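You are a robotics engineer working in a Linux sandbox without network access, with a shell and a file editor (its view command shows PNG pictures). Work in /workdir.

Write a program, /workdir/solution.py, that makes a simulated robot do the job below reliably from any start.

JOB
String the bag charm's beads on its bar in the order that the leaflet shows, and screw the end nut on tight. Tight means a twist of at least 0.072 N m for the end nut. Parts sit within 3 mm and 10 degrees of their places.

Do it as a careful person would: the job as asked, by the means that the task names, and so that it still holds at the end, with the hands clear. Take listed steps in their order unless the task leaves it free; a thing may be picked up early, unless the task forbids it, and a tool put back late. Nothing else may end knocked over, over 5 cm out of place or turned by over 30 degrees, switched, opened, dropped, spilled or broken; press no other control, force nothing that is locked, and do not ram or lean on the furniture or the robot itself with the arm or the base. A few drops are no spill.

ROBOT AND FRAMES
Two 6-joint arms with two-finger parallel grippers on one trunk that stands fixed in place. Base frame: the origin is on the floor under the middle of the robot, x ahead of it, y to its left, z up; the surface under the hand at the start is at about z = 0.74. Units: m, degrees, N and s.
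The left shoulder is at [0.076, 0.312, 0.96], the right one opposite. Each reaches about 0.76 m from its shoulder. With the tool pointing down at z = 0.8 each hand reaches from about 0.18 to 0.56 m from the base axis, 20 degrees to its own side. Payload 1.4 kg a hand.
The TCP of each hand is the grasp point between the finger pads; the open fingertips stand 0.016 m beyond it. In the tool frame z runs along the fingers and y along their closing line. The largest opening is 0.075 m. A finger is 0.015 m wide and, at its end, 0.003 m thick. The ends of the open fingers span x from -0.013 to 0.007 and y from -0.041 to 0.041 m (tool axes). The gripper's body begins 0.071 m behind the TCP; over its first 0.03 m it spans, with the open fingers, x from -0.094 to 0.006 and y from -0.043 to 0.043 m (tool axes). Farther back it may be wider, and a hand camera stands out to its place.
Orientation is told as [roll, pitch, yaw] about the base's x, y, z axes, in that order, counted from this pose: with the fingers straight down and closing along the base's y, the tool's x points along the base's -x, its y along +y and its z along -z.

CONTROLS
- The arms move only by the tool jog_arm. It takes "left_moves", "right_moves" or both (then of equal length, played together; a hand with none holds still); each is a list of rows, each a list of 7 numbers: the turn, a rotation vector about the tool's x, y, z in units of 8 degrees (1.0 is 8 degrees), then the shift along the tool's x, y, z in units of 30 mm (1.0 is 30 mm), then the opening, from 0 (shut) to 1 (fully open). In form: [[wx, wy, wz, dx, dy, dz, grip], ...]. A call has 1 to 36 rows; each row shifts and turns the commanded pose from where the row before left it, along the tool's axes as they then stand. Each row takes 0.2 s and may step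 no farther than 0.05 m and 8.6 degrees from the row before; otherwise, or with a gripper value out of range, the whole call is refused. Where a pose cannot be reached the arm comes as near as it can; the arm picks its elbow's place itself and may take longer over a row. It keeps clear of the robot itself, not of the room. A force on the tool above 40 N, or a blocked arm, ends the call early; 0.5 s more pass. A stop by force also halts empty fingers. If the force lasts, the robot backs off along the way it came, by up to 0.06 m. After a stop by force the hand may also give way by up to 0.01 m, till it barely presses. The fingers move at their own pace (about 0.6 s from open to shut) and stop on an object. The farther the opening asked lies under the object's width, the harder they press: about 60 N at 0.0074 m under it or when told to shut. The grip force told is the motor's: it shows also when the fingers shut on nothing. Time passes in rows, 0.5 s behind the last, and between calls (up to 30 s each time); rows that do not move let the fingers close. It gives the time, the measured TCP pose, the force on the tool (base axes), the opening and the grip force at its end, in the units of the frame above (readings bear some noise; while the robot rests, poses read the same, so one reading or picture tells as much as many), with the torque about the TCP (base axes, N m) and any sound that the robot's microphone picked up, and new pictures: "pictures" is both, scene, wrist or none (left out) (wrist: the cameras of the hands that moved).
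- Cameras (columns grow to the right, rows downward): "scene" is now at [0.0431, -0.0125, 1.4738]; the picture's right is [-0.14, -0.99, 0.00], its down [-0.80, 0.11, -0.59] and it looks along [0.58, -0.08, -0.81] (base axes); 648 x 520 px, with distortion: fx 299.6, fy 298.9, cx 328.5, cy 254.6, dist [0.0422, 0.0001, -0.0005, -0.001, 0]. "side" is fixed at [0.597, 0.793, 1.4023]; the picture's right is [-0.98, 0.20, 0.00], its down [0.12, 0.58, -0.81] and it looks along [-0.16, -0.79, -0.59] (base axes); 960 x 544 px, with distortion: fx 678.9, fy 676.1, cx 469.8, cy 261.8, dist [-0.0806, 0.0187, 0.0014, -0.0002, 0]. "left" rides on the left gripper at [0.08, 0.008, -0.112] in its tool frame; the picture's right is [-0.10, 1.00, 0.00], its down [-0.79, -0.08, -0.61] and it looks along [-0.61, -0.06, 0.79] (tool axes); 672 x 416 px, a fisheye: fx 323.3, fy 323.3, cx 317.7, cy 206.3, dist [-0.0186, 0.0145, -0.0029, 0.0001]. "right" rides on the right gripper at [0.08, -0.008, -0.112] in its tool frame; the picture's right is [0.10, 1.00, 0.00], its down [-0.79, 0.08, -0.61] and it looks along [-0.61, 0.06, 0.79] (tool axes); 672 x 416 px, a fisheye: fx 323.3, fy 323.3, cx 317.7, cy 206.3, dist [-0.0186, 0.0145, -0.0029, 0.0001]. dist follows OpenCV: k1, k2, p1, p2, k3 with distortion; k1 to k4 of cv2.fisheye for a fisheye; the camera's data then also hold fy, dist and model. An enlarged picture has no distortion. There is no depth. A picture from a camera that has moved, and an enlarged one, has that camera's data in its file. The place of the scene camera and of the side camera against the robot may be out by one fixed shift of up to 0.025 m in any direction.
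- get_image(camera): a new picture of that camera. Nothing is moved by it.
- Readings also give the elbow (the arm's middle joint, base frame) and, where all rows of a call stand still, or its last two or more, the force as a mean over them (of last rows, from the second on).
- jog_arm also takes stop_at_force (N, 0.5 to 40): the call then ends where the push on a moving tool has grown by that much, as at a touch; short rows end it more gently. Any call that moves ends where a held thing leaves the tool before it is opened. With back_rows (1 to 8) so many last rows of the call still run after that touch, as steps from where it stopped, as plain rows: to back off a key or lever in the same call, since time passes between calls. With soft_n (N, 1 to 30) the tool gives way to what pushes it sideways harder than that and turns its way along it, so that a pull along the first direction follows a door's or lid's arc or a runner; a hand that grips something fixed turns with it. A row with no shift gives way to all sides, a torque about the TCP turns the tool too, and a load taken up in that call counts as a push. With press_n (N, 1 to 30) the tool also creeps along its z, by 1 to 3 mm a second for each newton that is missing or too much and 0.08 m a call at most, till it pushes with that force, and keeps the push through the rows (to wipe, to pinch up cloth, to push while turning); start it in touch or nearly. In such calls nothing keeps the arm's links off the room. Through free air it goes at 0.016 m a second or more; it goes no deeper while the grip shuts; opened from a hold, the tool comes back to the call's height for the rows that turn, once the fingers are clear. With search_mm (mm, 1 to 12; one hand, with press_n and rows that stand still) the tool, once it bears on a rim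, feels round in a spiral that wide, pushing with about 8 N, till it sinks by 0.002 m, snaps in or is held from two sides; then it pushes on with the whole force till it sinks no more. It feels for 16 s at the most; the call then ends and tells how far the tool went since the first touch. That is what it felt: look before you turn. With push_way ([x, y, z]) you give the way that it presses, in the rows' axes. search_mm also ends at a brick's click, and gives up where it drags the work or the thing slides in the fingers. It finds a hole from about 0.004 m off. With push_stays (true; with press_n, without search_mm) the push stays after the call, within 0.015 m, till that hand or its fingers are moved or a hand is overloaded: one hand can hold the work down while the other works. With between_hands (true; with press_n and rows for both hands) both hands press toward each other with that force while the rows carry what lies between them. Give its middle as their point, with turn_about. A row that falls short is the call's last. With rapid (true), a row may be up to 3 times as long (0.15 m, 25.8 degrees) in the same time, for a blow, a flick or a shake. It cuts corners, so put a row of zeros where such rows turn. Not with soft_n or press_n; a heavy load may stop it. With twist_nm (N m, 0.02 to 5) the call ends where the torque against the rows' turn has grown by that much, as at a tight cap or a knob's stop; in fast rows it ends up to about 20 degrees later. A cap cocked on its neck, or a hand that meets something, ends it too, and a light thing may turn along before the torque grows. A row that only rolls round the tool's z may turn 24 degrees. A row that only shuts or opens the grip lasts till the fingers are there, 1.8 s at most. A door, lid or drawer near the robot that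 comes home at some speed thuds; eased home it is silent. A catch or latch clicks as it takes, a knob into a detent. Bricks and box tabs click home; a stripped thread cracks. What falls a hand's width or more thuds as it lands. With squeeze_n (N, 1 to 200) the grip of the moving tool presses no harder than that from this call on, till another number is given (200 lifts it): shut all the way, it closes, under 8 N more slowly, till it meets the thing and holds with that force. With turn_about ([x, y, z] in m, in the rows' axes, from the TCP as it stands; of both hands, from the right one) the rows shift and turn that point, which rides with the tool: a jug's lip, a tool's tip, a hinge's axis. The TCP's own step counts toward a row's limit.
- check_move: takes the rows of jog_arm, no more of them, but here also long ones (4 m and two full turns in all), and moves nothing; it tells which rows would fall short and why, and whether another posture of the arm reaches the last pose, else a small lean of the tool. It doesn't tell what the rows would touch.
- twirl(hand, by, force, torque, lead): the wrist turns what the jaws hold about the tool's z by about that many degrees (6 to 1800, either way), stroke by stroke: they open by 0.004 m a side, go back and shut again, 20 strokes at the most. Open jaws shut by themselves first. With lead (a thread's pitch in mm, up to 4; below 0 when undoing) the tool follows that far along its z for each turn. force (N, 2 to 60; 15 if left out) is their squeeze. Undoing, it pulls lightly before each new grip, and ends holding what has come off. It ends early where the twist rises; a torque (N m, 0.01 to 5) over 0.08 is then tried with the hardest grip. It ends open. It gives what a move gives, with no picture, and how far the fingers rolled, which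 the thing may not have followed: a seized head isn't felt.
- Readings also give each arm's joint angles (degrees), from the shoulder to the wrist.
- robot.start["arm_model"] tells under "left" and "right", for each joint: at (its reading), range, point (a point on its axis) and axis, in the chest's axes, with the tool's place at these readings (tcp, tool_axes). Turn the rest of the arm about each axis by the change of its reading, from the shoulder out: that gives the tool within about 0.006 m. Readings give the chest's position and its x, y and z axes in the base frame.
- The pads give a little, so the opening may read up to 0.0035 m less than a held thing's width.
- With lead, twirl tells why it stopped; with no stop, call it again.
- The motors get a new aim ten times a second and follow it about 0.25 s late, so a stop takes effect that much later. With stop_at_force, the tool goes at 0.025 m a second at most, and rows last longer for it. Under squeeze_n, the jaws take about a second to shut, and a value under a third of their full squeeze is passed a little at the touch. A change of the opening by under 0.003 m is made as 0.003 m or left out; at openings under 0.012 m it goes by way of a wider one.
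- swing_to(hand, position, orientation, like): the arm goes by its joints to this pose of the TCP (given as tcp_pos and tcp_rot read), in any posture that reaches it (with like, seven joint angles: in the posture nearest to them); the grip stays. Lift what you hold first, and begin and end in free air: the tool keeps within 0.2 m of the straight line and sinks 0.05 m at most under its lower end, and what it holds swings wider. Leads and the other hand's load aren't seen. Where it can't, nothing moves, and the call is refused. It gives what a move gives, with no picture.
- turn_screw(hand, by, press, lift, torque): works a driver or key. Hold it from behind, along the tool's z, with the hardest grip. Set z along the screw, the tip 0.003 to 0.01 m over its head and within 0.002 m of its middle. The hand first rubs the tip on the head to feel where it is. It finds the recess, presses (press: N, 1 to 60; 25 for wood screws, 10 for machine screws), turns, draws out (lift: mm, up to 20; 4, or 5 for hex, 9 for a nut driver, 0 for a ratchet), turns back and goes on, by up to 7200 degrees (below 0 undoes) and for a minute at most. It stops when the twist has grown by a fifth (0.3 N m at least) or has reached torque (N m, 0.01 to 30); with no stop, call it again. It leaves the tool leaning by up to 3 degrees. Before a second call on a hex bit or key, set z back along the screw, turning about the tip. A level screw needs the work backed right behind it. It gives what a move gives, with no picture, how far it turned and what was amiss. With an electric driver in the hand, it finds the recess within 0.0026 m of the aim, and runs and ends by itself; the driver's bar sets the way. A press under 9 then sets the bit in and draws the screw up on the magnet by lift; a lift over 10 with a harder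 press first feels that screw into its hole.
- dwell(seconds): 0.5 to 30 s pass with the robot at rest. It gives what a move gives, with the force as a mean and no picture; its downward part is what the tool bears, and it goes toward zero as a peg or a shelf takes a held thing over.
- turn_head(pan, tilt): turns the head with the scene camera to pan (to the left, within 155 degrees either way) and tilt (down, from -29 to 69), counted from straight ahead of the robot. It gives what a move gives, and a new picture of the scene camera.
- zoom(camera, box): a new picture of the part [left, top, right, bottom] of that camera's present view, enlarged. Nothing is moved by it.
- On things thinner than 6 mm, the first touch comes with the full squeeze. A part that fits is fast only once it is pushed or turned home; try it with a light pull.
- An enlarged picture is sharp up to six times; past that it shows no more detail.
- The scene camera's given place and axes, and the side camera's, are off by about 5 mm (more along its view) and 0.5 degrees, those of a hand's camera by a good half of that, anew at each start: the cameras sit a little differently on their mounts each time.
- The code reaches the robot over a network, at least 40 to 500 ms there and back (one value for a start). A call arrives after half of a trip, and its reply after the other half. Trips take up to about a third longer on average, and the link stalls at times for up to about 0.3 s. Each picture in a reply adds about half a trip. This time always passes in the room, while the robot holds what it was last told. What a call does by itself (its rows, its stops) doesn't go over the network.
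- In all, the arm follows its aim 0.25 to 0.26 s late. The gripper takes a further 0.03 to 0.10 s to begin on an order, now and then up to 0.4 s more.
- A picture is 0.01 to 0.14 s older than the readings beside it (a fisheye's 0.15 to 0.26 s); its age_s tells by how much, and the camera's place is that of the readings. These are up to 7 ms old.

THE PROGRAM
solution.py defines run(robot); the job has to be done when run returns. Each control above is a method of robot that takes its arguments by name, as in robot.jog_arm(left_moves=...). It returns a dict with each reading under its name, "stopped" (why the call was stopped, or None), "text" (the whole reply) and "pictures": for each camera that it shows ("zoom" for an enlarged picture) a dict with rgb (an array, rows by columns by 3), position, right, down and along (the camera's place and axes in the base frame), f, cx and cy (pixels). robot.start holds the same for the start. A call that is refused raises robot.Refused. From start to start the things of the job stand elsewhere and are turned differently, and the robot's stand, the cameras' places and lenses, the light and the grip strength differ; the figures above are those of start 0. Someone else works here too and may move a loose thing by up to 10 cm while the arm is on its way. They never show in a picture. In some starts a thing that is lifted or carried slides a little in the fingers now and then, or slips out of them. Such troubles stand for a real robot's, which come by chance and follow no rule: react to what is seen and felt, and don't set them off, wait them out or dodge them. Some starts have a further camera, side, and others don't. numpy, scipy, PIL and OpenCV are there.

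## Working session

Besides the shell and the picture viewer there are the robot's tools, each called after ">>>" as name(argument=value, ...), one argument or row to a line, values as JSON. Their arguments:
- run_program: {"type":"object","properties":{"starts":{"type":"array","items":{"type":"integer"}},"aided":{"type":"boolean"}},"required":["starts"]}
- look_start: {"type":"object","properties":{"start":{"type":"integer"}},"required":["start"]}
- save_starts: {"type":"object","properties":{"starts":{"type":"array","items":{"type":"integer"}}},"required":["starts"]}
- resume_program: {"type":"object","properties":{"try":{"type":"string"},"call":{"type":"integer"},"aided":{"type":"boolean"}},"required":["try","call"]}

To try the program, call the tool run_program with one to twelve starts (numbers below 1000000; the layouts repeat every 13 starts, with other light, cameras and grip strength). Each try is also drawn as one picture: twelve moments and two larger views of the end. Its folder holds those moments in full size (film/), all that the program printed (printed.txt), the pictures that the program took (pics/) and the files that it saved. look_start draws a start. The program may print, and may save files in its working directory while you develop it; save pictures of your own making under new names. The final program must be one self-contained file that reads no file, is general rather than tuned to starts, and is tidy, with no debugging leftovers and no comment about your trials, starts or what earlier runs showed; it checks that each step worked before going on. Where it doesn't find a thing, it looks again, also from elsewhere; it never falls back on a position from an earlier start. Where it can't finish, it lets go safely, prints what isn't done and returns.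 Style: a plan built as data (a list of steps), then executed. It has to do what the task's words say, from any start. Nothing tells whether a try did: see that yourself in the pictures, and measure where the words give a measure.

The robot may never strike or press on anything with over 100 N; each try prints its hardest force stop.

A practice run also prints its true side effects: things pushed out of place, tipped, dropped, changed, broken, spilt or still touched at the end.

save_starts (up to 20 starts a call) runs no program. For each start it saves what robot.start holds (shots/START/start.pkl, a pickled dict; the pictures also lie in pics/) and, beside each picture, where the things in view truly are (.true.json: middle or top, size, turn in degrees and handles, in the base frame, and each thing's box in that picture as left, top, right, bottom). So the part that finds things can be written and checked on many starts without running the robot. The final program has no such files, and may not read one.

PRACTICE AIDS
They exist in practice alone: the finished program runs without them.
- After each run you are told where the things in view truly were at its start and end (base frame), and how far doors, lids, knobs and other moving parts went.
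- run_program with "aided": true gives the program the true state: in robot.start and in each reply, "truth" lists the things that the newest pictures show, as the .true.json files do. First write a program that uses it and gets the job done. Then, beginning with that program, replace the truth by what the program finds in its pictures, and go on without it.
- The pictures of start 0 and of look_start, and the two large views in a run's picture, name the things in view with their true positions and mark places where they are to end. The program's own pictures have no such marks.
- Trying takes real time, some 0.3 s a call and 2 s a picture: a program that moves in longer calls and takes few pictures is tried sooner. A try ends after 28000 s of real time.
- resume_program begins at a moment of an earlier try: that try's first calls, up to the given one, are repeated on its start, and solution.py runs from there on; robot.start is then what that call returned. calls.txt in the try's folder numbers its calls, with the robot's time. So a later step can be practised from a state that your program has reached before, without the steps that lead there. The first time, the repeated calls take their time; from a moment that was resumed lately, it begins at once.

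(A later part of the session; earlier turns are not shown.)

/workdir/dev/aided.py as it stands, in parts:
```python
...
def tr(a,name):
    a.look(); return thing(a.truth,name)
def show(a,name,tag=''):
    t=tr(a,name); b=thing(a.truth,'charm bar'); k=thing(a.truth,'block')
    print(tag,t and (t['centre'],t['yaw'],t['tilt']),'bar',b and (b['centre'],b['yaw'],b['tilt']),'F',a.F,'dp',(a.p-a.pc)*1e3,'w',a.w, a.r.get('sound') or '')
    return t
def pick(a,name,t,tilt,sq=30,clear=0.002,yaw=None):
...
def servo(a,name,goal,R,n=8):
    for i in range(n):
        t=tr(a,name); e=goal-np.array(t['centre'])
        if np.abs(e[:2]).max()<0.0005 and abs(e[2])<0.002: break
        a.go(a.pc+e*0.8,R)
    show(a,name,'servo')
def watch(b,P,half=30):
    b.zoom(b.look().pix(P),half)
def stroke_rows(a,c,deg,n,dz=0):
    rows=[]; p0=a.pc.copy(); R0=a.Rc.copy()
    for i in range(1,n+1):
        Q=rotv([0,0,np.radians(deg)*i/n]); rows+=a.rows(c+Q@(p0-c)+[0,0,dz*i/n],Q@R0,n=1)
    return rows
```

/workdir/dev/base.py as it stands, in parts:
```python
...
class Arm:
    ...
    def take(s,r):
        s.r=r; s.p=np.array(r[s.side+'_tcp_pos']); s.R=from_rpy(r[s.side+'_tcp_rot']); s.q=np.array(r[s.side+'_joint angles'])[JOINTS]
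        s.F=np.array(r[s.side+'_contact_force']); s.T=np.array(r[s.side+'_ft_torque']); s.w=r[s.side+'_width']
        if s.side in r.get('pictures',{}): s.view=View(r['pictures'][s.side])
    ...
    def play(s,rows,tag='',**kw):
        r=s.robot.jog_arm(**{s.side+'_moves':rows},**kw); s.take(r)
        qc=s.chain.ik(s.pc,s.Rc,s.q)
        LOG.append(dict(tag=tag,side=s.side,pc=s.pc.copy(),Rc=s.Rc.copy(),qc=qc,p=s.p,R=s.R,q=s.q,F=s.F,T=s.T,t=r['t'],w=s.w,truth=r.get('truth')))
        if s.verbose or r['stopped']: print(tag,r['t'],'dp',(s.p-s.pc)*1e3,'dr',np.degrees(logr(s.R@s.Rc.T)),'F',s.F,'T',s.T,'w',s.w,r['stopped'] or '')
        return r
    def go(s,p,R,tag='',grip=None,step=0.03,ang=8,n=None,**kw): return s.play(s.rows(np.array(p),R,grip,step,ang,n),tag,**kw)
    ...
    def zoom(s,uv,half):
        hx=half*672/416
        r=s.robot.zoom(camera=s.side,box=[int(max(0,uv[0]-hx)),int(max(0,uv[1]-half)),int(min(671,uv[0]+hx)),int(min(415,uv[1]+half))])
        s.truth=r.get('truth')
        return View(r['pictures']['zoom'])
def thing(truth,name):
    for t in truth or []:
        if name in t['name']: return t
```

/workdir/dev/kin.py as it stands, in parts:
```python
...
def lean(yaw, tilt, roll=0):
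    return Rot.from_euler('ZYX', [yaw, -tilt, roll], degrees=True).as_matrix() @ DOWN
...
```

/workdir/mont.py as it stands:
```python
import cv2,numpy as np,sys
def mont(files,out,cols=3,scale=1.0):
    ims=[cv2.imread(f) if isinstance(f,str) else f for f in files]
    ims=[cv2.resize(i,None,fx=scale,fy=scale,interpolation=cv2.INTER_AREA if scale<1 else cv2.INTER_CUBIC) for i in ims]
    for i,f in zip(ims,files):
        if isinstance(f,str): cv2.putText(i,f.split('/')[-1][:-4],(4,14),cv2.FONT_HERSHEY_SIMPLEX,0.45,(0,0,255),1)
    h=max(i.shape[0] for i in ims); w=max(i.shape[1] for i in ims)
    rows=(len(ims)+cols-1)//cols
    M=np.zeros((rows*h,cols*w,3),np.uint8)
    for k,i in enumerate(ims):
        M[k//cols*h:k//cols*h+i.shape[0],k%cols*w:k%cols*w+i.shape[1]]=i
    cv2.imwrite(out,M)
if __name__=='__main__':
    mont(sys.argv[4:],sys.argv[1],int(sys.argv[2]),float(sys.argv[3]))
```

>>> run_program(
  starts=[0],
  aided=true,
)

```text
start 0: the program ran to its end; ended at 41 s after 64 calls; force stops 0; side effects: none; picture: runs/008_start0/film.png
truly, at the start (base frame, m): gold spacer bead middle [0.56, 0.209, 0.757], turned -131.0 degrees; teal round bead middle [0.568, -0.191, 0.76], turned 21.0 degrees; white hexagon bead middle [0.528, -0.19, 0.759], turned -69.0 degrees; pink melon bead middle [0.551, 0.113, 0.762], turned 86.0 degrees; yellow cube bead middle [0.581, 0.294, 0.748], turned 105.0 degrees; purple round bead middle [0.484, 0.22, 0.76], turned 172.0 degrees; black spacer bead middle [0.471, -0.129, 0.745], turned -89.0 degrees; end nut middle [0.482, -0.178, 0.76], turned -145.0 degrees
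truly, at the end (base frame, m): gold spacer bead middle [0.56, 0.209, 0.757], turned -131.0 degrees; teal round bead middle [0.568, -0.191, 0.76], turned 21.0 degrees; white hexagon bead middle [0.528, -0.19, 0.759], turned -69.0 degrees; pink melon bead middle [0.551, 0.113, 0.762], turned 86.0 degrees; yellow cube bead middle [0.581, 0.294, 0.748], turned 105.0 degrees; purple round bead middle [0.484, 0.22, 0.76], turned 172.0 degrees; black spacer bead middle [0.471, -0.129, 0.745], turned -89.0 degrees; end nut middle [0.55, 0.005, 0.894], turned -155.0 degrees; charm bar middle [0.55, 0.005, 0.819], turned -90.0 degrees; beading block middle [0.55, 0.005, 0.756], turned -90.0 degrees; green hexagon bead middle [0.512, 0.125, 0.759], turned -90.0 degrees; bead board middle [0.54, 0.175, 0.749], turned -90.0 degrees; red round bead middle [0.568, -0.14, 0.76], turned -90.0 degrees; bead board middle [0.54, -0.165, 0.749], turned -90.0 degrees; bag charm leaflet middle [0.746, -0.113, 0.873], turned -92.0 degrees
85], -144.0, 1) bar ([0.55, 0.005, 0.819], -90.0, 0) F [-0.3 -0.4 -2.1] dp [-1.84 -0.95 -4.03] w 0.0147 
G [ 1.09 -0.53 10.85]
servo ([0.55, 0.005, 0.901], -96.0, 1) bar ([0.55, 0.005, 0.819], -90.0, 0) F [-2.4 -1.4 -1.5] dp [-1.6  -1.87  0.56] w 0.0147 
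down ([0.55, 0.006, 0.899], -96.0, 1) bar ([0.55, 0.005, 0.819], -90.0, 0) F [-2.3 -1.3 -0.8] dp [-0.6  -1.37  0.36] w 0.0147 
down ([0.551, 0.006, 0.898], -96.0, 1) bar ([0.55, 0.005, 0.819], -90.0, 0) F [-0.5  0.   0.8] dp [ 0.2  -1.37  1.36] w 0.0147 
down ([0.552, 0.007, 0.897], -96.0, 1) bar ([0.55, 0.005, 0.819], -90.0, 0) F [ 0.7 -0.5  1.1] dp [ 0.5  -0.87  2.16] w 0.0147 
down ([0.552, 0.007, 0.895], -96.0, 1) bar ([0.551, 0.006, 0.82], -90.0, 1) F [-0.4 -1.3 -0.3] dp [ 0.2  -0.97  2.46] w 0.0147 
down ([0.552, 0.007, 0.894], -96.0, 1) bar ([0.551, 0.006, 0.819], -90.0, 1) F [0.8 0.6 2.4] dp [ 0.8  -0.67  3.66] w 0.0147 
down ([0.552, 0.007, 0.895], -96.0, 1) bar ([0.551, 0.006, 0.819], -90.0, 1) F [-1.8 -1.3  0.2] dp [ 1.1  -0.07  5.46] w 0.0147 
down ([0.553, 0.008, 0.895], -96.0, 2) bar ([0.551, 0.006, 0.819], -90.0, 2) F [0.7 0.  1.8] dp [1.5  0.03 7.56] w 0.0147 
t: 31.7
left_tcp_pos: [0.4693, 0.1595, 0.9304]
left_tcp_rot: [0.0, -44.9, -64.9]
left_contact_force: [-0.3, -1.2, -0.8]
left_ft_torque: [0.0, -0.05, -0.01]
left_width: 0.075
left_finger_force: 0.1
left_joint angles: [9.5, 17.3, 0.0, 102.2, 31.0, 54.5, -45.8]
left_elbow: [0.157, 0.284, 1.212]
right_tcp_pos: [0.5521, 0.0022, 0.905]
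right_tcp_rot: [-0.8, -45.6, 65.3]
right_contact_force: [0.7, 0.0, 1.8]
right_ft_torque: [-0.04, 0.11, -0.04]
right_width: 0.0147
right_finger_force: 26.3
right_joint angles: [26.2, 45.7, 0.0, 65.7, 29.8, 63.9, -29.5]
right_elbow: [0.2481, -0.2081, 1.144]
right joints allow a turn about the tool's z of: [150.0, -90.0]
chest position: [0.0001, -0.0, 0.9598]
chest axes: [[1.0, 0.0, 0.0], [0.0, 1.0, 0.0], [0.0, 0.0, 1.0]]
head pan, tilt: [-8.0, 54.0]
turn ([0.556, 0.009, 0.895], -115.0, 3) bar ([0.553, 0.007, 0.819], -90.0, 3) F [2.6 1.7 2.2] dp [3.55 1.3  8.26] w 0.0147 
[-0.13 -0.06  0.03]
turn ([0.556, 0.008, 0.895], -135.0, 3) bar ([0.553, 0.006, 0.819], -90.0, 3) F [-0.9 -0.7  2.1] dp [ 2.48 -0.17  8.26] w 0.0147 
[-0.1  -0.07  0.06]
turn ([0.556, 0.006, 0.895], -155.0, 3) bar ([0.553, 0.006, 0.819], -90.0, 3) F [-4.  -4.   1.8] dp [ 1.52 -1.63  8.66] w 0.0147 
[-0.09 -0.06  0.06]
open ([0.55, 0.005, 0.894], -155.0, 0) bar ([0.55, 0.005, 0.819], -90.0, 0) F [-0.6 -0.8  0.7] dp [ 1.02 -2.13  9.46] w 0.0267
```

```bash
cd /workdir; cat > zm.py <<'E'
import sys,glob,cv2
from mont import mont
d=sys.argv[1]
if d=='last': d=sorted(glob.glob('/workdir/runs/*'))[-1]
fs=sorted(glob.glob(d+'/pics/*zoom.png'),key=lambda f:int(f.split('/')[-1].split('_')[0]))
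fs=eval('fs['+sys.argv[2]+']')
ims=[]
for f in fs:
    i=cv2.imread(f)
    if i.shape[0]==416: i=i[::-1,::-1][:,108:564].copy()
    cv2.putText(i,f.split('/')[-1][:-9],(4,24),cv2.FONT_HERSHEY_SIMPLEX,0.8,(0,0,255),2); ims.append(i)
mont(ims,'/tmp/m1.png',int(sys.argv[3]),float(sys.argv[4]))
E
python3 zm.py last : 5 0.7; head -20 $(ls -d runs/* | tail -1)/printed.txt
```

```text
grip 0.0147 26.2
shut ([0.482, -0.178, 0.761], -144.0, 0) bar ([0.55, 0.005, 0.819], -90.0, 0) F [0.3 0.3 0.9] dp [1.96 0.05 1.37] w 0.0147 
up ([0.478, -0.18, 0.785], -144.0, 1) bar ([0.55, 0.005, 0.819], -90.0, 0) F [-0.3 -0.4 -2.1] dp [-1.84 -0.95 -4.03] w 0.0147 
G [ 1.09 -0.53 10.85]
servo ([0.55, 0.005, 0.901], -96.0, 1) bar ([0.55, 0.005, 0.819], -90.0, 0) F [-2.4 -1.4 -1.5] dp [-1.6  -1.87  0.56] w 0.0147 
down ([0.55, 0.006, 0.899], -96.0, 1) bar ([0.55, 0.005, 0.819], -90.0, 0) F [-2.3 -1.3 -0.8] dp [-0.6  -1.37  0.36] w 0.0147 
down ([0.551, 0.006, 0.898], -96.0, 1) bar ([0.55, 0.005, 0.819], -90.0, 0) F [-0.5  0.   0.8] dp [ 0.2  -1.37  1.36] w 0.0147 
down ([0.552, 0.007, 0.897], -96.0, 1) bar ([0.55, 0.005, 0.819], -90.0, 0) F [ 0.7 -0.5  1.1] dp [ 0.5  -0.87  2.16] w 0.0147 
down ([0.552, 0.007, 0.895], -96.0, 1) bar ([0.551, 0.006, 0.82], -90.0, 1) F [-0.4 -1.3 -0.3] dp [ 0.2  -0.97  2.46] w 0.0147 
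down ([0.552, 0.007, 0.894], -96.0, 1) bar ([0.551, 0.006, 0.819], -90.0, 1) F [0.8 0.6 2.4] dp [ 0.8  -0.67  3.66] w 0.0147 
down ([0.552, 0.007, 0.895], -96.0, 1) bar ([0.551, 0.006, 0.819], -90.0, 1) F [-1.8 -1.3  0.2] dp [ 1.1  -0.07  5.46] w 0.0147 
down ([0.553, 0.008, 0.895], -96.0, 2) bar ([0.551, 0.006, 0.819], -90.0, 2) F [0.7 0.  1.8] dp [1.5  0.03 7.56] w 0.0147 
t: 31.7
left_tcp_pos: [0.4693, 0.1595, 0.9304]
left_tcp_rot: [0.0, -44.9, -64.9]
left_contact_force: [-0.3, -1.2, -0.8]
left_ft_torque: [0.0, -0.05, -0.01]
left_width: 0.075
left_finger_force: 0.1
left_joint angles: [9.5, 17.3, 0.0, 102.2, 31.0, 54.5, -45.8]
```

View /tmp/m1.png

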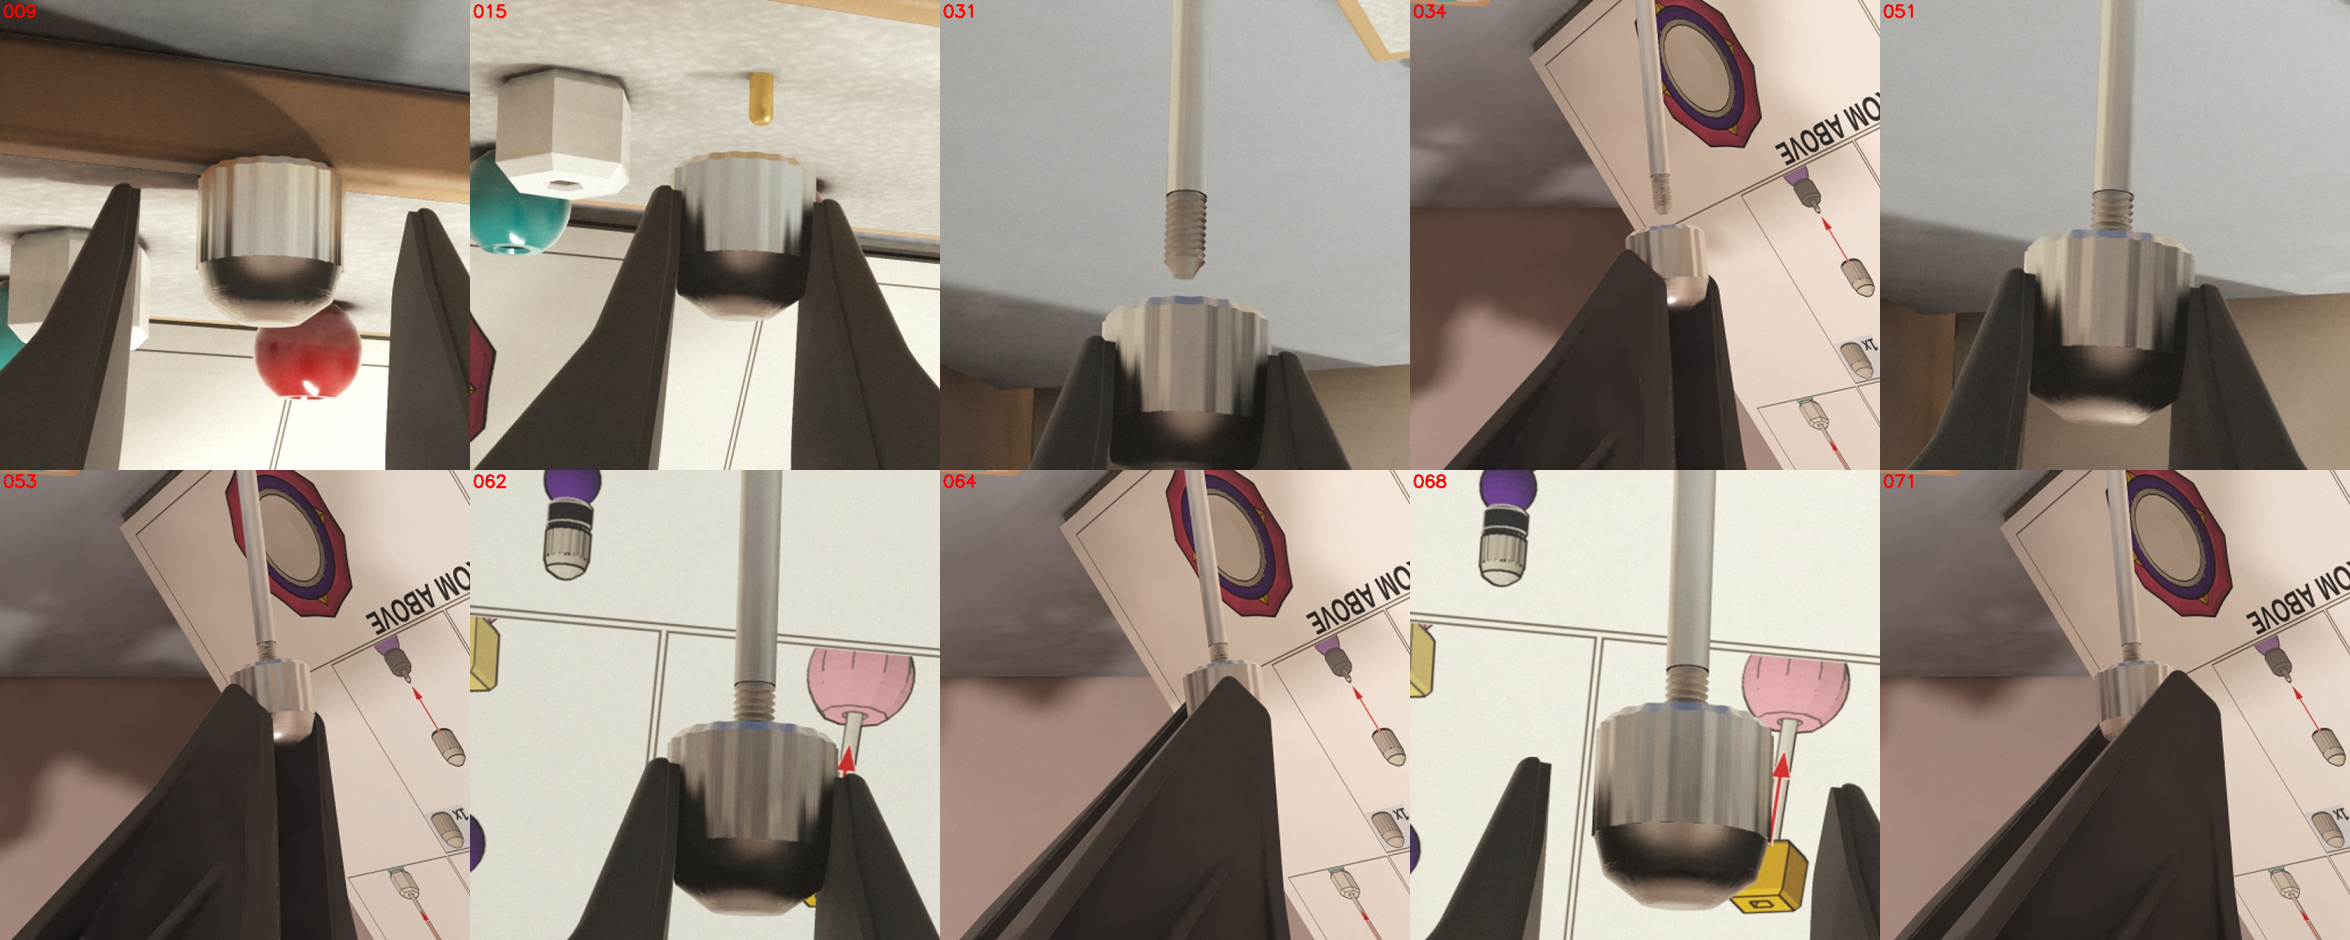

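```bash
cd /workdir; sed -i 's/hx=half\*672\/416/hx=half/' dev/base.py; sed -i 's/if i.shape\[0\]==416: i=i\[::-1,::-1\]\[:,108:564\].copy()/if i.shape[0]==672: i=i[::-1,::-1].copy()/' zm.py; cat > dev/exp6.py <<'E'
def run(robot):
    L=Arm(robot,'left'); a=Arm(robot,'right')
    T=robot.start['truth']; tip=np.array([0.55,0.005,0.889])
    R=pick(a,'nut',thing(T,'nut'),45)
    t=tr(a,'nut'); G=a.R.T@(np.array(t['centre'])-a.p); print('G',G*1e3)
    R=lean(75,45)
    a.go(a.pc*[1,1,0]+[0,0,0.94],a.Rc)
    a.go(tip+[0,0,0.03]-R@G,R)
    servo(a,'nut',tip+[0,0,0.013],R)
    c0=a.p+a.R@G
    a.go(a.pc-[0,0,0.010],R,step=0.002); show(a,'nut','down')
    c=c0-[0,0,0.007]
    a.play(stroke_rows(a,a.pc+a.Rc@G,-90,12)); show(a,'nut','turn')
    a.go(a.pc,a.Rc,grip=0.36); show(a,'nut','open')
    a.go(c-a.Rc@G,a.Rc)
    for k in range(26):
        rows=stroke_rows(a,c,90,11)
        a.play(rows); 
        a.go(a.pc,a.Rc,grip=0,squeeze_n=20); 
        t=tr(a,'nut'); e0=np.array(t['centre'])*1e3
        r=a.play(stroke_rows(a,c,-90,11)); t=tr(a,'nut'); e1=np.array(t['centre'])*1e3; F=a.F; Tq=a.T
        snd=[l for l in r['text'].split('\n') if 'sound' in l or 'heard' in l]
        a.go(a.pc,a.Rc,grip=0.36); t=tr(a,'nut'); b=thing(a.truth,'charm bar'); bl=thing(a.truth,'block')
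        print(k,e0,e1,t['centre'],t['yaw'],t['tilt'],b and (b['centre'],b['yaw']),bl and bl['yaw'],F,Tq,snd)
        if k%4==0: watch(a,tip,56)
E
cat dev/kin.py dev/base.py dev/aided.py dev/exp6.py > solution.py
```

```text
(no output)
```

>>> run_program(
  starts=[0],
  aided=true,
)

```text
start 0: the program ran to its end; ended at 275 s after 235 calls; force stops 0; side effects: none; picture: runs/009_start0/film.png
truly, at the start (base frame, m): gold spacer bead middle [0.56, 0.209, 0.757], turned -131.0 degrees; teal round bead middle [0.568, -0.191, 0.76], turned 21.0 degrees; white hexagon bead middle [0.528, -0.19, 0.759], turned -69.0 degrees; pink melon bead middle [0.551, 0.113, 0.762], turned 86.0 degrees; yellow cube bead middle [0.581, 0.294, 0.748], turned 105.0 degrees; purple round bead middle [0.484, 0.22, 0.76], turned 172.0 degrees; black spacer bead middle [0.471, -0.129, 0.745], turned -89.0 degrees; end nut middle [0.482, -0.178, 0.76], turned -145.0 degrees
truly, at the end (base frame, m): gold spacer bead middle [0.56, 0.209, 0.757], turned -131.0 degrees; teal round bead middle [0.568, -0.191, 0.76], turned 21.0 degrees; white hexagon bead middle [0.528, -0.19, 0.759], turned -69.0 degrees; pink melon bead middle [0.551, 0.113, 0.762], turned 86.0 degrees; yellow cube bead middle [0.581, 0.294, 0.748], turned 105.0 degrees; purple round bead middle [0.484, 0.22, 0.76], turned 172.0 degrees; black spacer bead middle [0.471, -0.129, 0.745], turned -89.0 degrees; end nut middle [0.55, 0.005, 0.891], turned 140.0 degrees; charm bar middle [0.55, 0.005, 0.819], turned -90.0 degrees; beading block middle [0.55, 0.005, 0.756], turned -90.0 degrees; green hexagon bead middle [0.512, 0.125, 0.759], turned -90.0 degrees; red round bead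 middle [0.568, -0.14, 0.76], turned -90.0 degrees; bead board middle [0.54, 0.175, 0.749], turned -90.0 degrees; bead board middle [0.54, -0.165, 0.749], turned -90.0 degrees; bag charm leaflet middle [0.746, -0.113, 0.873], turned -92.0 degrees
], -91.0) -90.0 [-6.2 -5.9  0.4] [0.03 0.02 0.09] []
10 [548.   6. 893.] [552.   4. 892.] [0.549, 0.005, 0.892] -79.0 0 ([0.55, 0.005, 0.819], -90.0) -90.0 [-7.5 -7.9  0.4] [0.04 0.07 0.1 ] []
11 [547.   6. 892.] [553.   5. 892.] [0.549, 0.005, 0.892] -169.0 0 ([0.55, 0.005, 0.819], -90.0) -90.0 [-6.8 -8.1 -0.2] [ 0.03 -0.02  0.08] []
12 [547.   5. 892.] [551.   5. 892.] [0.55, 0.005, 0.892] 101.0 0 ([0.55, 0.005, 0.819], -91.0) -90.0 [2.8 2.5 1.5] [-0.01  0.12  0.06] []
13 [547.   6. 892.] [550.   5. 892.] [0.55, 0.005, 0.892] 12.0 0 ([0.55, 0.005, 0.819], -91.0) -90.0 [-2.4 -1.6 -0.2] [ 0.03 -0.02  0.  ] []
14 [547.   6. 892.] [551.   5. 892.] [0.55, 0.005, 0.892] -77.0 0 ([0.55, 0.005, 0.819], -91.0) -90.0 [-7.6 -7.2  0.2] [0.05 0.03 0.11] []
15 [547.   7. 892.] [551.   5. 891.] [0.55, 0.005, 0.891] -166.0 0 ([0.55, 0.005, 0.819], -91.0) -90.0 [-6.9 -7.6  0.8] [0.02 0.11 0.07] []
16 [547.   6. 892.] [551.   5. 891.] [0.55, 0.005, 0.891] 105.0 0 ([0.55, 0.005, 0.819], -91.0) -90.0 [-8.1 -6.9  0. ] [ 0.09  0.   -0.02] []
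17 [547.   7. 891.] [551.   5. 891.] [0.55, 0.005, 0.891] 17.0 0 ([0.55, 0.005, 0.819], -91.0) -90.0 [-3.2 -2.8  0.1] [0.02 0.   0.05] []
18 [547.   6. 891.] [551.   5. 891.] [0.55, 0.005, 0.891] -73.0 0 ([0.55, 0.005, 0.819], -91.0) -90.0 [7.6 5.9 3.4] [-0.02  0.1  -0.01] []
19 [547.   7. 891.] [552.   4. 891.] [0.549, 0.005, 0.891] -159.0 0 ([0.55, 0.005, 0.819], -90.0) -90.0 [-6.1 -7.6 -0.3] [0.02 0.   0.08] []
 225.2 dp [-2.84  1.91 10.04] dr [ 0.61 -1.21  0.23] F [-0.2 -1.   0. ] T [0.02 0.01 0.01] w 0.0 stopped in row 11 (right hand): the held thing left the tool; the commanded pose is now the measured one
20 [546.   7. 891.] [553.   6. 891.] [0.551, 0.004, 0.891] 140.0 0 ([0.55, 0.005, 0.819], -90.0) -90.0 [-0.2 -1.   0. ] [0.02 0.01 0.01] []
21 [550.   5. 891.] [550.   5. 891.] [0.55, 0.005, 0.891] 140.0 0 ([0.55, 0.005, 0.819], -90.0) -90.0 [-5.2 -4.9 -1.7] [ 0.06 -0.05  0.02] []
22 [550.   5. 891.] [550.   5. 891.] [0.55, 0.005, 0.891] 140.0 0 ([0.55, 0.005, 0.819], -90.0) -90.0 [-1.2 -1.8 -0.3] [0.07 0.   0.07] []
23 [550.   5. 891.] [550.   5. 891.] [0.551, 0.006, 0.891] 140.0 1 ([0.55, 0.006, 0.819], -90.0) -90.0 [-7.9 -8.3 -2.7] [0.04 0.   0.09] []
24 [550.   5. 891.] [550.   5. 891.] [0.55, 0.005, 0.891] 140.0 0 ([0.55, 0.005, 0.819], -90.0) -90.0 [-6.1 -8.3 -0.5] [0.05 0.02 0.06] []
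25 [550.   5. 891.] [550.   5. 891.] [0.55, 0.005, 0.891] 140.0 0 ([0.55, 0.005, 0.819], -90.0) -90.0 [-1.2 -1.5 -0.4] [-0.01  0.06  0.02] []
```

```bash
cd /workdir; python3 zm.py last 2: 7 0.4; head -22 $(ls -d runs/* | tail -1)/printed.txt
```

```text
grip 0.0147 26.7
shut ([0.482, -0.178, 0.761], -145.0, 0) bar ([0.55, 0.005, 0.819], -90.0, 0) F [-2.3 -0.3  1.2] dp [0.32 0.05 0.56] w 0.0147 
up ([0.478, -0.179, 0.786], -145.0, 1) bar ([0.55, 0.005, 0.819], -90.0, 0) F [ 0.5 -0.3 -1.8] dp [-3.08 -0.35 -3.84] w 0.0147 
G [-0.12 -0.3  10.75]
servo ([0.55, 0.006, 0.904], -86.0, 0) bar ([0.55, 0.005, 0.819], -90.0, 0) F [-1.6 -0.5 -0.2] dp [-0.12 -0.75 -1.12] w 0.0147 
down ([0.551, 0.006, 0.898], -86.0, 0) bar ([0.55, 0.005, 0.819], -90.0, 0) F [-0.8 -0.8  0.9] dp [ 1.08 -0.35  2.28] w 0.0147 
turn ([0.554, 0.004, 0.894], -175.0, 2) bar ([0.552, 0.004, 0.819], -90.0, 2) F [-8.6 -7.7 -1. ] dp [-1.75 -1.58  1.18] w 0.0147 
open ([0.55, 0.004, 0.894], -175.0, 0) bar ([0.55, 0.005, 0.819], -90.0, 0) F [-2.2 -2.9 -0.3] dp [-0.15 -0.78  1.18] w 0.0267 
0 [548.   4. 894.] [552.   5. 894.] [0.55, 0.005, 0.894] 96.0 0 ([0.55, 0.005, 0.819], -91.0) -90.0 [-6.9 -5.9  0.3] [0.02 0.   0.05] []
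1 [548.   6. 894.] [554.   4. 894.] [0.549, 0.005, 0.894] 6.0 0 ([0.55, 0.005, 0.819], -90.0) -90.0 [-7.2 -7.2 -0.4] [ 0.03 -0.03  0.07] []
2 [549.   6. 894.] [554.   4. 894.] [0.55, 0.005, 0.894] -84.0 0 ([0.55, 0.005, 0.819], -90.0) -90.0 [-8.  -7.7  0.5] [0.04 0.07 0.08] []
3 [548.   5. 894.] [552.   5. 894.] [0.55, 0.005, 0.894] -173.0 0 ([0.55, 0.005, 0.819], -90.0) -90.0 [-8.3 -8.9  0.3] [0.07 0.03 0.11] []
4 [548.   6. 894.] [552.   5. 893.] [0.55, 0.005, 0.893] 97.0 0 ([0.55, 0.005, 0.819], -91.0) -90.0 [-6.3 -5.6  0.7] [0.04 0.02 0.04] []
5 [547.   7. 894.] [553.   4. 893.] [0.549, 0.005, 0.893] 8.0 0 ([0.55, 0.005, 0.819], -90.0) -90.0 [-6.7 -5.7  0.7] [-0.01  0.01  0.07] []
6 [549.   6. 893.] [552.   4. 893.] [0.55, 0.005, 0.893] -82.0 0 ([0.55, 0.005, 0.819], -90.0) -90.0 [-6.8 -8.3  0.6] [0.05 0.   0.08] []
7 [548.   5. 893.] [552.   4. 893.] [0.549, 0.005, 0.893] -171.0 0 ([0.55, 0.005, 0.819], -90.0) -90.0 [5.9 5.9 1.7] [-0.05  0.12  0.  ] []
8 [548.   6. 893.] [553.   5. 893.] [0.551, 0.004, 0.893] 100.0 0 ([0.55, 0.005, 0.819], -90.0) -90.0 [-6.4 -6.3 -0.2] [ 0.04 -0.01  0.07] []
9 [548.   5. 893.] [552.   5. 893.] [0.55, 0.005, 0.892] 10.0 0 ([0.55, 0.005, 0.819], -91.0) -90.0 [-6.2 -5.9  0.4] [0.03 0.02 0.09] []
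10 [548.   6. 893.] [552.   4. 892.] [0.549, 0.005, 0.892] -79.0 0 ([0.55, 0.005, 0.819], -90.0) -90.0 [-7.5 -7.9  0.4] [0.04 0.07 0.1 ] []
11 [547.   6. 892.] [553.   5. 892.] [0.549, 0.005, 0.892] -169.0 0 ([0.55, 0.005, 0.819], -90.0) -90.0 [-6.8 -8.1 -0.2] [ 0.03 -0.02  0.08] []
12 [547.   5. 892.] [551.   5. 892.] [0.55, 0.005, 0.892] 101.0 0 ([0.55, 0.005, 0.819], -91.0) -90.0 [2.8 2.5 1.5] [-0.01  0.12  0.06] []
13 [547.   6. 892.] [550.   5. 892.] [0.55, 0.005, 0.892] 12.0 0 ([0.55, 0.005, 0.819], -91.0) -90.0 [-2.4 -1.6 -0.2] [ 0.03 -0.02  0.  ] []
```

View /tmp/m1.png

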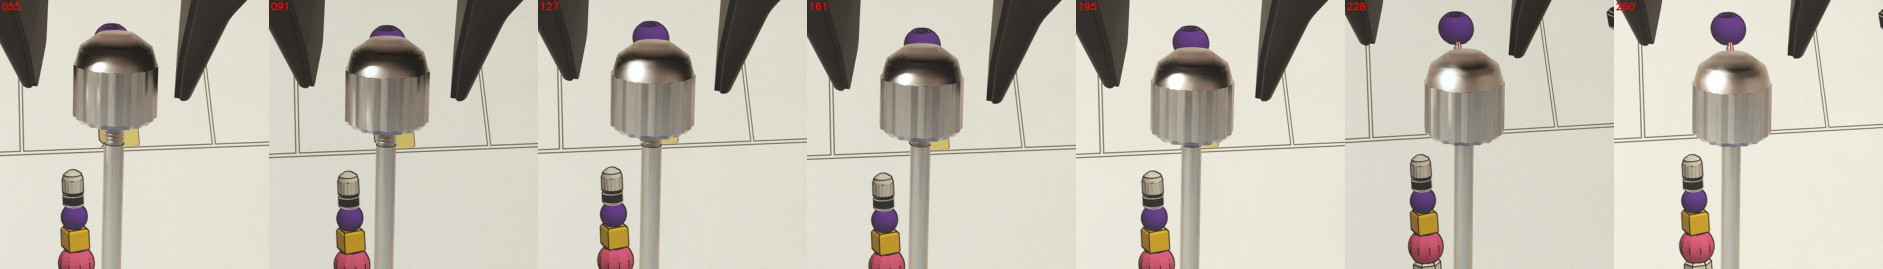

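```bash
cd /workdir; sed -n '168,192p' runs/009_start0/calls.txt | tr '\n' ';'; cat > dev/exp7.py <<'E'
def run(robot):
    st=pickle.load(open('/workdir/shots/0/start.pkl','rb'))
    print(list(robot.start.keys()))
    for k in ['arm_model','chest position','chest axes']: robot.start[k]=st[k]
    a=Arm(robot,'right'); a.grip=0.36; a.take(robot.start)
    G=np.array([-0.0001,-0.0003,0.0107]); tip=np.array([0.55,0.005,0.889])
    a.go(a.pc-[0,0,0.005],a.Rc)
    c=a.pc+a.Rc@G
    a.play(stroke_rows(a,c,60,8))
    for k,sq in enumerate([5,5,5,5,5,8,8,12,12,16,20,25,30,40,50,60,60]):
        a.go(a.pc,a.Rc,grip=0,squeeze_n=sq); ff=a.r['right_finger_force']; w=a.w
        r0=robot.dwell(seconds=1); T0=r0['right_ft_torque']
        r=a.play(stroke_rows(a,c,-40,8)); T1=a.T
        Ts=[]
        for i in range(3): a.take(robot.dwell(seconds=0.5)); Ts.append(a.T)
        t1=tr(a,'nut'); b1=thing(a.truth,'charm bar')
        snd=[l for l in r['text'].split('\n') if not l.startswith(('left','right','chest','head','t:'))]
        a.go(a.pc,a.Rc,grip=0.36); t=tr(a,'nut'); b=thing(a.truth,'charm bar')
        print(sq,ff,w,'held',t1['centre'],t1['yaw'],b1['yaw'],'free',t['yaw'],b['yaw'],T0[2],T1[2],np.mean(Ts,0),a.F,snd)
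        if k%4==0: watch(a,tip,56)
        a.play(stroke_rows(a,c,40,5))
E
cat dev/kin.py dev/base.py dev/aided.py dev/exp7.py > solution.py
```

```text
168 189.4 s zoom;169 192.3 s jog_arm;170 194.0 s jog_arm;171 194.1 s get_image;172 197.1 s jog_arm;173 197.2 s get_image;174 198.3 s jog_arm;175 198.5 s get_image;176 201.4 s jog_arm;177 203.1 s jog_arm;178 203.2 s get_image;179 206.4 s jog_arm;180 206.5 s get_image;181 207.6 s jog_arm;182 207.8 s get_image;183 210.7 s jog_arm;184 212.4 s jog_arm;185 212.5 s get_image;186 215.4 s jog_arm;187 215.6 s get_image;188 216.7 s jog_arm;189 216.8 s get_image;190 219.9 s jog_arm;191 221.5 s jog_arm;192 221.7 s get_image;
```

>>> resume_program(
  try="009_start0",
  call=188,
  aided=true,
)

```text
start 0: the program ran to its end; ended at 431 s after 182 calls; force stops 0; side effects: charm nut is still touched; picture: runs/010_start0/film.png
truly, at the start (base frame, m): gold spacer bead middle [0.56, 0.209, 0.757], turned -131.0 degrees; teal round bead middle [0.568, -0.191, 0.76], turned 21.0 degrees; white hexagon bead middle [0.528, -0.19, 0.759], turned -69.0 degrees; pink melon bead middle [0.551, 0.113, 0.762], turned 86.0 degrees; yellow cube bead middle [0.581, 0.294, 0.748], turned 105.0 degrees; purple round bead middle [0.484, 0.22, 0.76], turned 172.0 degrees; black spacer bead middle [0.471, -0.129, 0.745], turned -89.0 degrees; end nut middle [0.482, -0.178, 0.76], turned -145.0 degrees
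truly, at the end (base frame, m): gold spacer bead middle [0.56, 0.209, 0.757], turned -131.0 degrees; teal round bead middle [0.568, -0.191, 0.76], turned 21.0 degrees; white hexagon bead middle [0.528, -0.19, 0.759], turned -69.0 degrees; pink melon bead middle [0.551, 0.113, 0.762], turned 86.0 degrees; yellow cube bead middle [0.581, 0.294, 0.748], turned 105.0 degrees; purple round bead middle [0.484, 0.22, 0.76], turned 172.0 degrees; black spacer bead middle [0.471, -0.129, 0.745], turned -89.0 degrees; end nut middle [0.551, 0.008, 0.89], turned -69.0 degrees; charm bar middle [0.551, 0.006, 0.819], turned -90.0 degrees; beading block middle [0.55, 0.005, 0.756], turned -90.0 degrees; green hexagon bead middle [0.512, 0.125, 0.759], turned -90.0 degrees; red round bead middle [0.568, -0.14, 0.76], turned -90.0 degrees; bead board middle [0.54, -0.165, 0.749], turned -90.0 degrees; bead board middle [0.54, 0.175, 0.749], turned -90.0 degrees; bag charm leaflet middle [0.746, -0.113, 0.873], turned -92.0 degrees
right_ft_torque', 'right_width', 'right_finger_force', 'right_joint angles', 'right_elbow', "right joints allow a turn about the tool's z of", 'chest position', 'chest axes', 'head pan, tilt', 'truth', 'pictures', 'arm_model']
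5 6.5 0.0151 held [0.551, 0.006, 0.891] 162.0 -91.0 free 162.0 -91.0 -0.02 0.07 [0.01 0.02 0.04] [3.  1.5 1.3] []
5 3.4 0.0155 held [0.55, 0.005, 0.891] 124.0 -91.0 free 124.0 -91.0 0.0 0.07 [ 0.01 -0.01  0.03] [-2.6 -1.9 -0.5] []
5 5.2 0.0153 held [0.551, 0.005, 0.891] 85.0 -91.0 free 85.0 -91.0 -0.02 0.09 [ 0.02 -0.02  0.  ] [-2.2 -1.7 -0.2] []
5 6.3 0.0153 held [0.552, 0.006, 0.891] 47.0 -91.0 free 48.0 -91.0 0.0 0.11 [0.   0.01 0.03] [ 0.4 -0.4  0.2] []
5 7.3 0.0149 held [0.552, 0.006, 0.891] 10.0 -91.0 free 11.0 -91.0 -0.02 0.03 [ 0.03 -0.02  0.04] [5.  4.  0.4] []
8 6.9 0.0147 held [0.552, 0.006, 0.89] -28.0 -91.0 free -27.0 -90.0 0.0 0.07 [ 0.03 -0.02  0.03] [-1.6 -1.7 -0.6] []
8 7.4 0.0147 held [0.552, 0.005, 0.89] -64.0 -91.0 free -64.0 -90.0 0.02 0.12 [0.02 0.04 0.05] [ 0.7 -0.1  0.5] []
12 0.0 0.0 held [0.554, 0.01, 0.891] -63.0 -90.0 free -67.0 -90.0 -0.01 0.03 [ 0.03 -0.04  0.04] [-0.7  0.6  1.6] []
 324.8 dp [-9.86 -4.16 -2.6 ] dr [-0.28  1.38 19.47] F [ 0.6 -0.7 -0.7] T [ 0.   -0.02  0.03] w 0.0 stopped in row 5 (right hand): the held thing left the tool; the commanded pose is now the measured one
12 12.5 0.0141 held [0.553, 0.007, 0.89] -69.0 -90.0 free -69.0 -90.0 0.02 0.03 [-0.01  0.03  0.04] [ 0.5 -0.2  0.7] ['stopped in row 5 (right hand): the held thing left the tool; the commanded pose is now the measured one']
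16 0.1 0.0 held [0.553, 0.005, 0.89] -69.0 -90.0 free -69.0 -90.0 -0.01 0.06 [0.   0.04 0.01] [-6.  -4.  -0.8] []
20 0.1 0.0006 held [0.553, 0.005, 0.89] -69.0 -90.0 free -69.0 -90.0 0.01 0.05 [-0.01 -0.01  0.03] [1.  0.2 0.6] []
25 2.6 0.0 held [0.553, 0.007, 0.89] -69.0 -90.0 free -69.0 -90.0 0.04 0.05 [0.02 0.02 0.02] [1.5 0.1 1.2] []
30 0.0 0.0 held [0.552, 0.006, 0.89] -69.0 -90.0 free -69.0 -90.0 0.02 0.05 [0.01 0.01 0.01] [0.3 0.6 0.2] []
40 13.4 0.0 held [0.551, 0.006, 0.89] -69.0 -90.0 free -69.0 -90.0 -0.01 0.03 [ 0.02 -0.01  0.01] [ 0.2 -0.1 -0.1] []
50 35.2 0.0 held [0.55, 0.005, 0.89] -69.0 -90.0 free -69.0 -90.0 -0.02 0.04 [-0.   -0.01  0.02] [ 0.5  0.2 -0.4] []
60 45.7 0.0 held [0.55, 0.005, 0.89] -69.0 -90.0 free -69.0 -90.0 0.02 0.09 [ 0.   -0.    0.03] [-1.9 -1.2  0.2] []
60 46.0 0.0 held [0.55, 0.005, 0.89] -69.0 -90.0 free -69.0 -90.0 -0.02 0.02 [ 0.01 -0.    0.02] [-0.8  0.  -0.2] []
```

```bash
cd /workdir; ls runs; python3 zm.py last=1 2>/dev/null; cat $(ls -d runs/* | tail -1)/printed.txt | head -12
```

```text
002_start0
004_start0
005_start0
005_start1
005_start8
006_start0
007_start0
008_start0
009_start0
010_start0
['stopped', 'text', 't', 'left_tcp_pos', 'left_tcp_rot', 'left_contact_force', 'left_mean force', 'left_ft_torque', 'left_width', 'left_finger_force', 'left_joint angles', 'left_elbow', 'right_tcp_pos', 'right_tcp_rot', 'right_contact_force', 'right_mean force', 'right_ft_torque', 'right_width', 'right_finger_force', 'right_joint angles', 'right_elbow', "right joints allow a turn about the tool's z of", 'chest position', 'chest axes', 'head pan, tilt', 'truth', 'pictures', 'arm_model']
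5 6.5 0.0151 held [0.551, 0.006, 0.891] 162.0 -91.0 free 162.0 -91.0 -0.02 0.07 [0.01 0.02 0.04] [3.  1.5 1.3] []
5 3.4 0.0155 held [0.55, 0.005, 0.891] 124.0 -91.0 free 124.0 -91.0 0.0 0.07 [ 0.01 -0.01  0.03] [-2.6 -1.9 -0.5] []
5 5.2 0.0153 held [0.551, 0.005, 0.891] 85.0 -91.0 free 85.0 -91.0 -0.02 0.09 [ 0.02 -0.02  0.  ] [-2.2 -1.7 -0.2] []
5 6.3 0.0153 held [0.552, 0.006, 0.891] 47.0 -91.0 free 48.0 -91.0 0.0 0.11 [0.   0.01 0.03] [ 0.4 -0.4  0.2] []
5 7.3 0.0149 held [0.552, 0.006, 0.891] 10.0 -91.0 free 11.0 -91.0 -0.02 0.03 [ 0.03 -0.02  0.04] [5.  4.  0.4] []
8 6.9 0.0147 held [0.552, 0.006, 0.89] -28.0 -91.0 free -27.0 -90.0 0.0 0.07 [ 0.03 -0.02  0.03] [-1.6 -1.7 -0.6] []
8 7.4 0.0147 held [0.552, 0.005, 0.89] -64.0 -91.0 free -64.0 -90.0 0.02 0.12 [0.02 0.04 0.05] [ 0.7 -0.1  0.5] []
12 0.0 0.0 held [0.554, 0.01, 0.891] -63.0 -90.0 free -67.0 -90.0 -0.01 0.03 [ 0.03 -0.04  0.04] [-0.7  0.6  1.6] []
 324.8 dp [-9.86 -4.16 -2.6 ] dr [-0.28  1.38 19.47] F [ 0.6 -0.7 -0.7] T [ 0.   -0.02  0.03] w 0.0 stopped in row 5 (right hand): the held thing left the tool; the commanded pose is now the measured one
12 12.5 0.0141 held [0.553, 0.007, 0.89] -69.0 -90.0 free -69.0 -90.0 0.02 0.03 [-0.01  0.03  0.04] [ 0.5 -0.2  0.7] ['stopped in row 5 (right hand): the held thing left the tool; the commanded pose is now the measured one']
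16 0.1 0.0 held [0.553, 0.005, 0.89] -69.0 -90.0 free -69.0 -90.0 -0.01 0.06 [0.   0.04 0.01] [-6.  -4.  -0.8] []
```

```bash
cd /workdir; python3 zm.py last : 5 0.55; ls runs/010_start0/film; python3 - <<'E'
import glob,cv2,numpy as np
fs=sorted(glob.glob('/workdir/runs/010_start0/pics/*right.png'),key=lambda f:int(f.split('/')[-1].split('_')[0]))
print(len(fs))
ims=[cv2.resize(cv2.imread(f)[110:230,260:380][::-1,::-1],None,fx=2,fy=2) for f in fs[-39:-15]]
cv2.imwrite('/tmp/m2.png',np.vstack([np.hstack(ims[i*8:i*8+8]) for i in range(3)]))
E
```

```text
00_0s.png
01_22s.png
02_46s.png
03_72s.png
04_96s.png
05_123s.png
06_151s.png
07_189s.png
08_238s.png
09_295s.png
10_363s.png
11_431s.png
39
```

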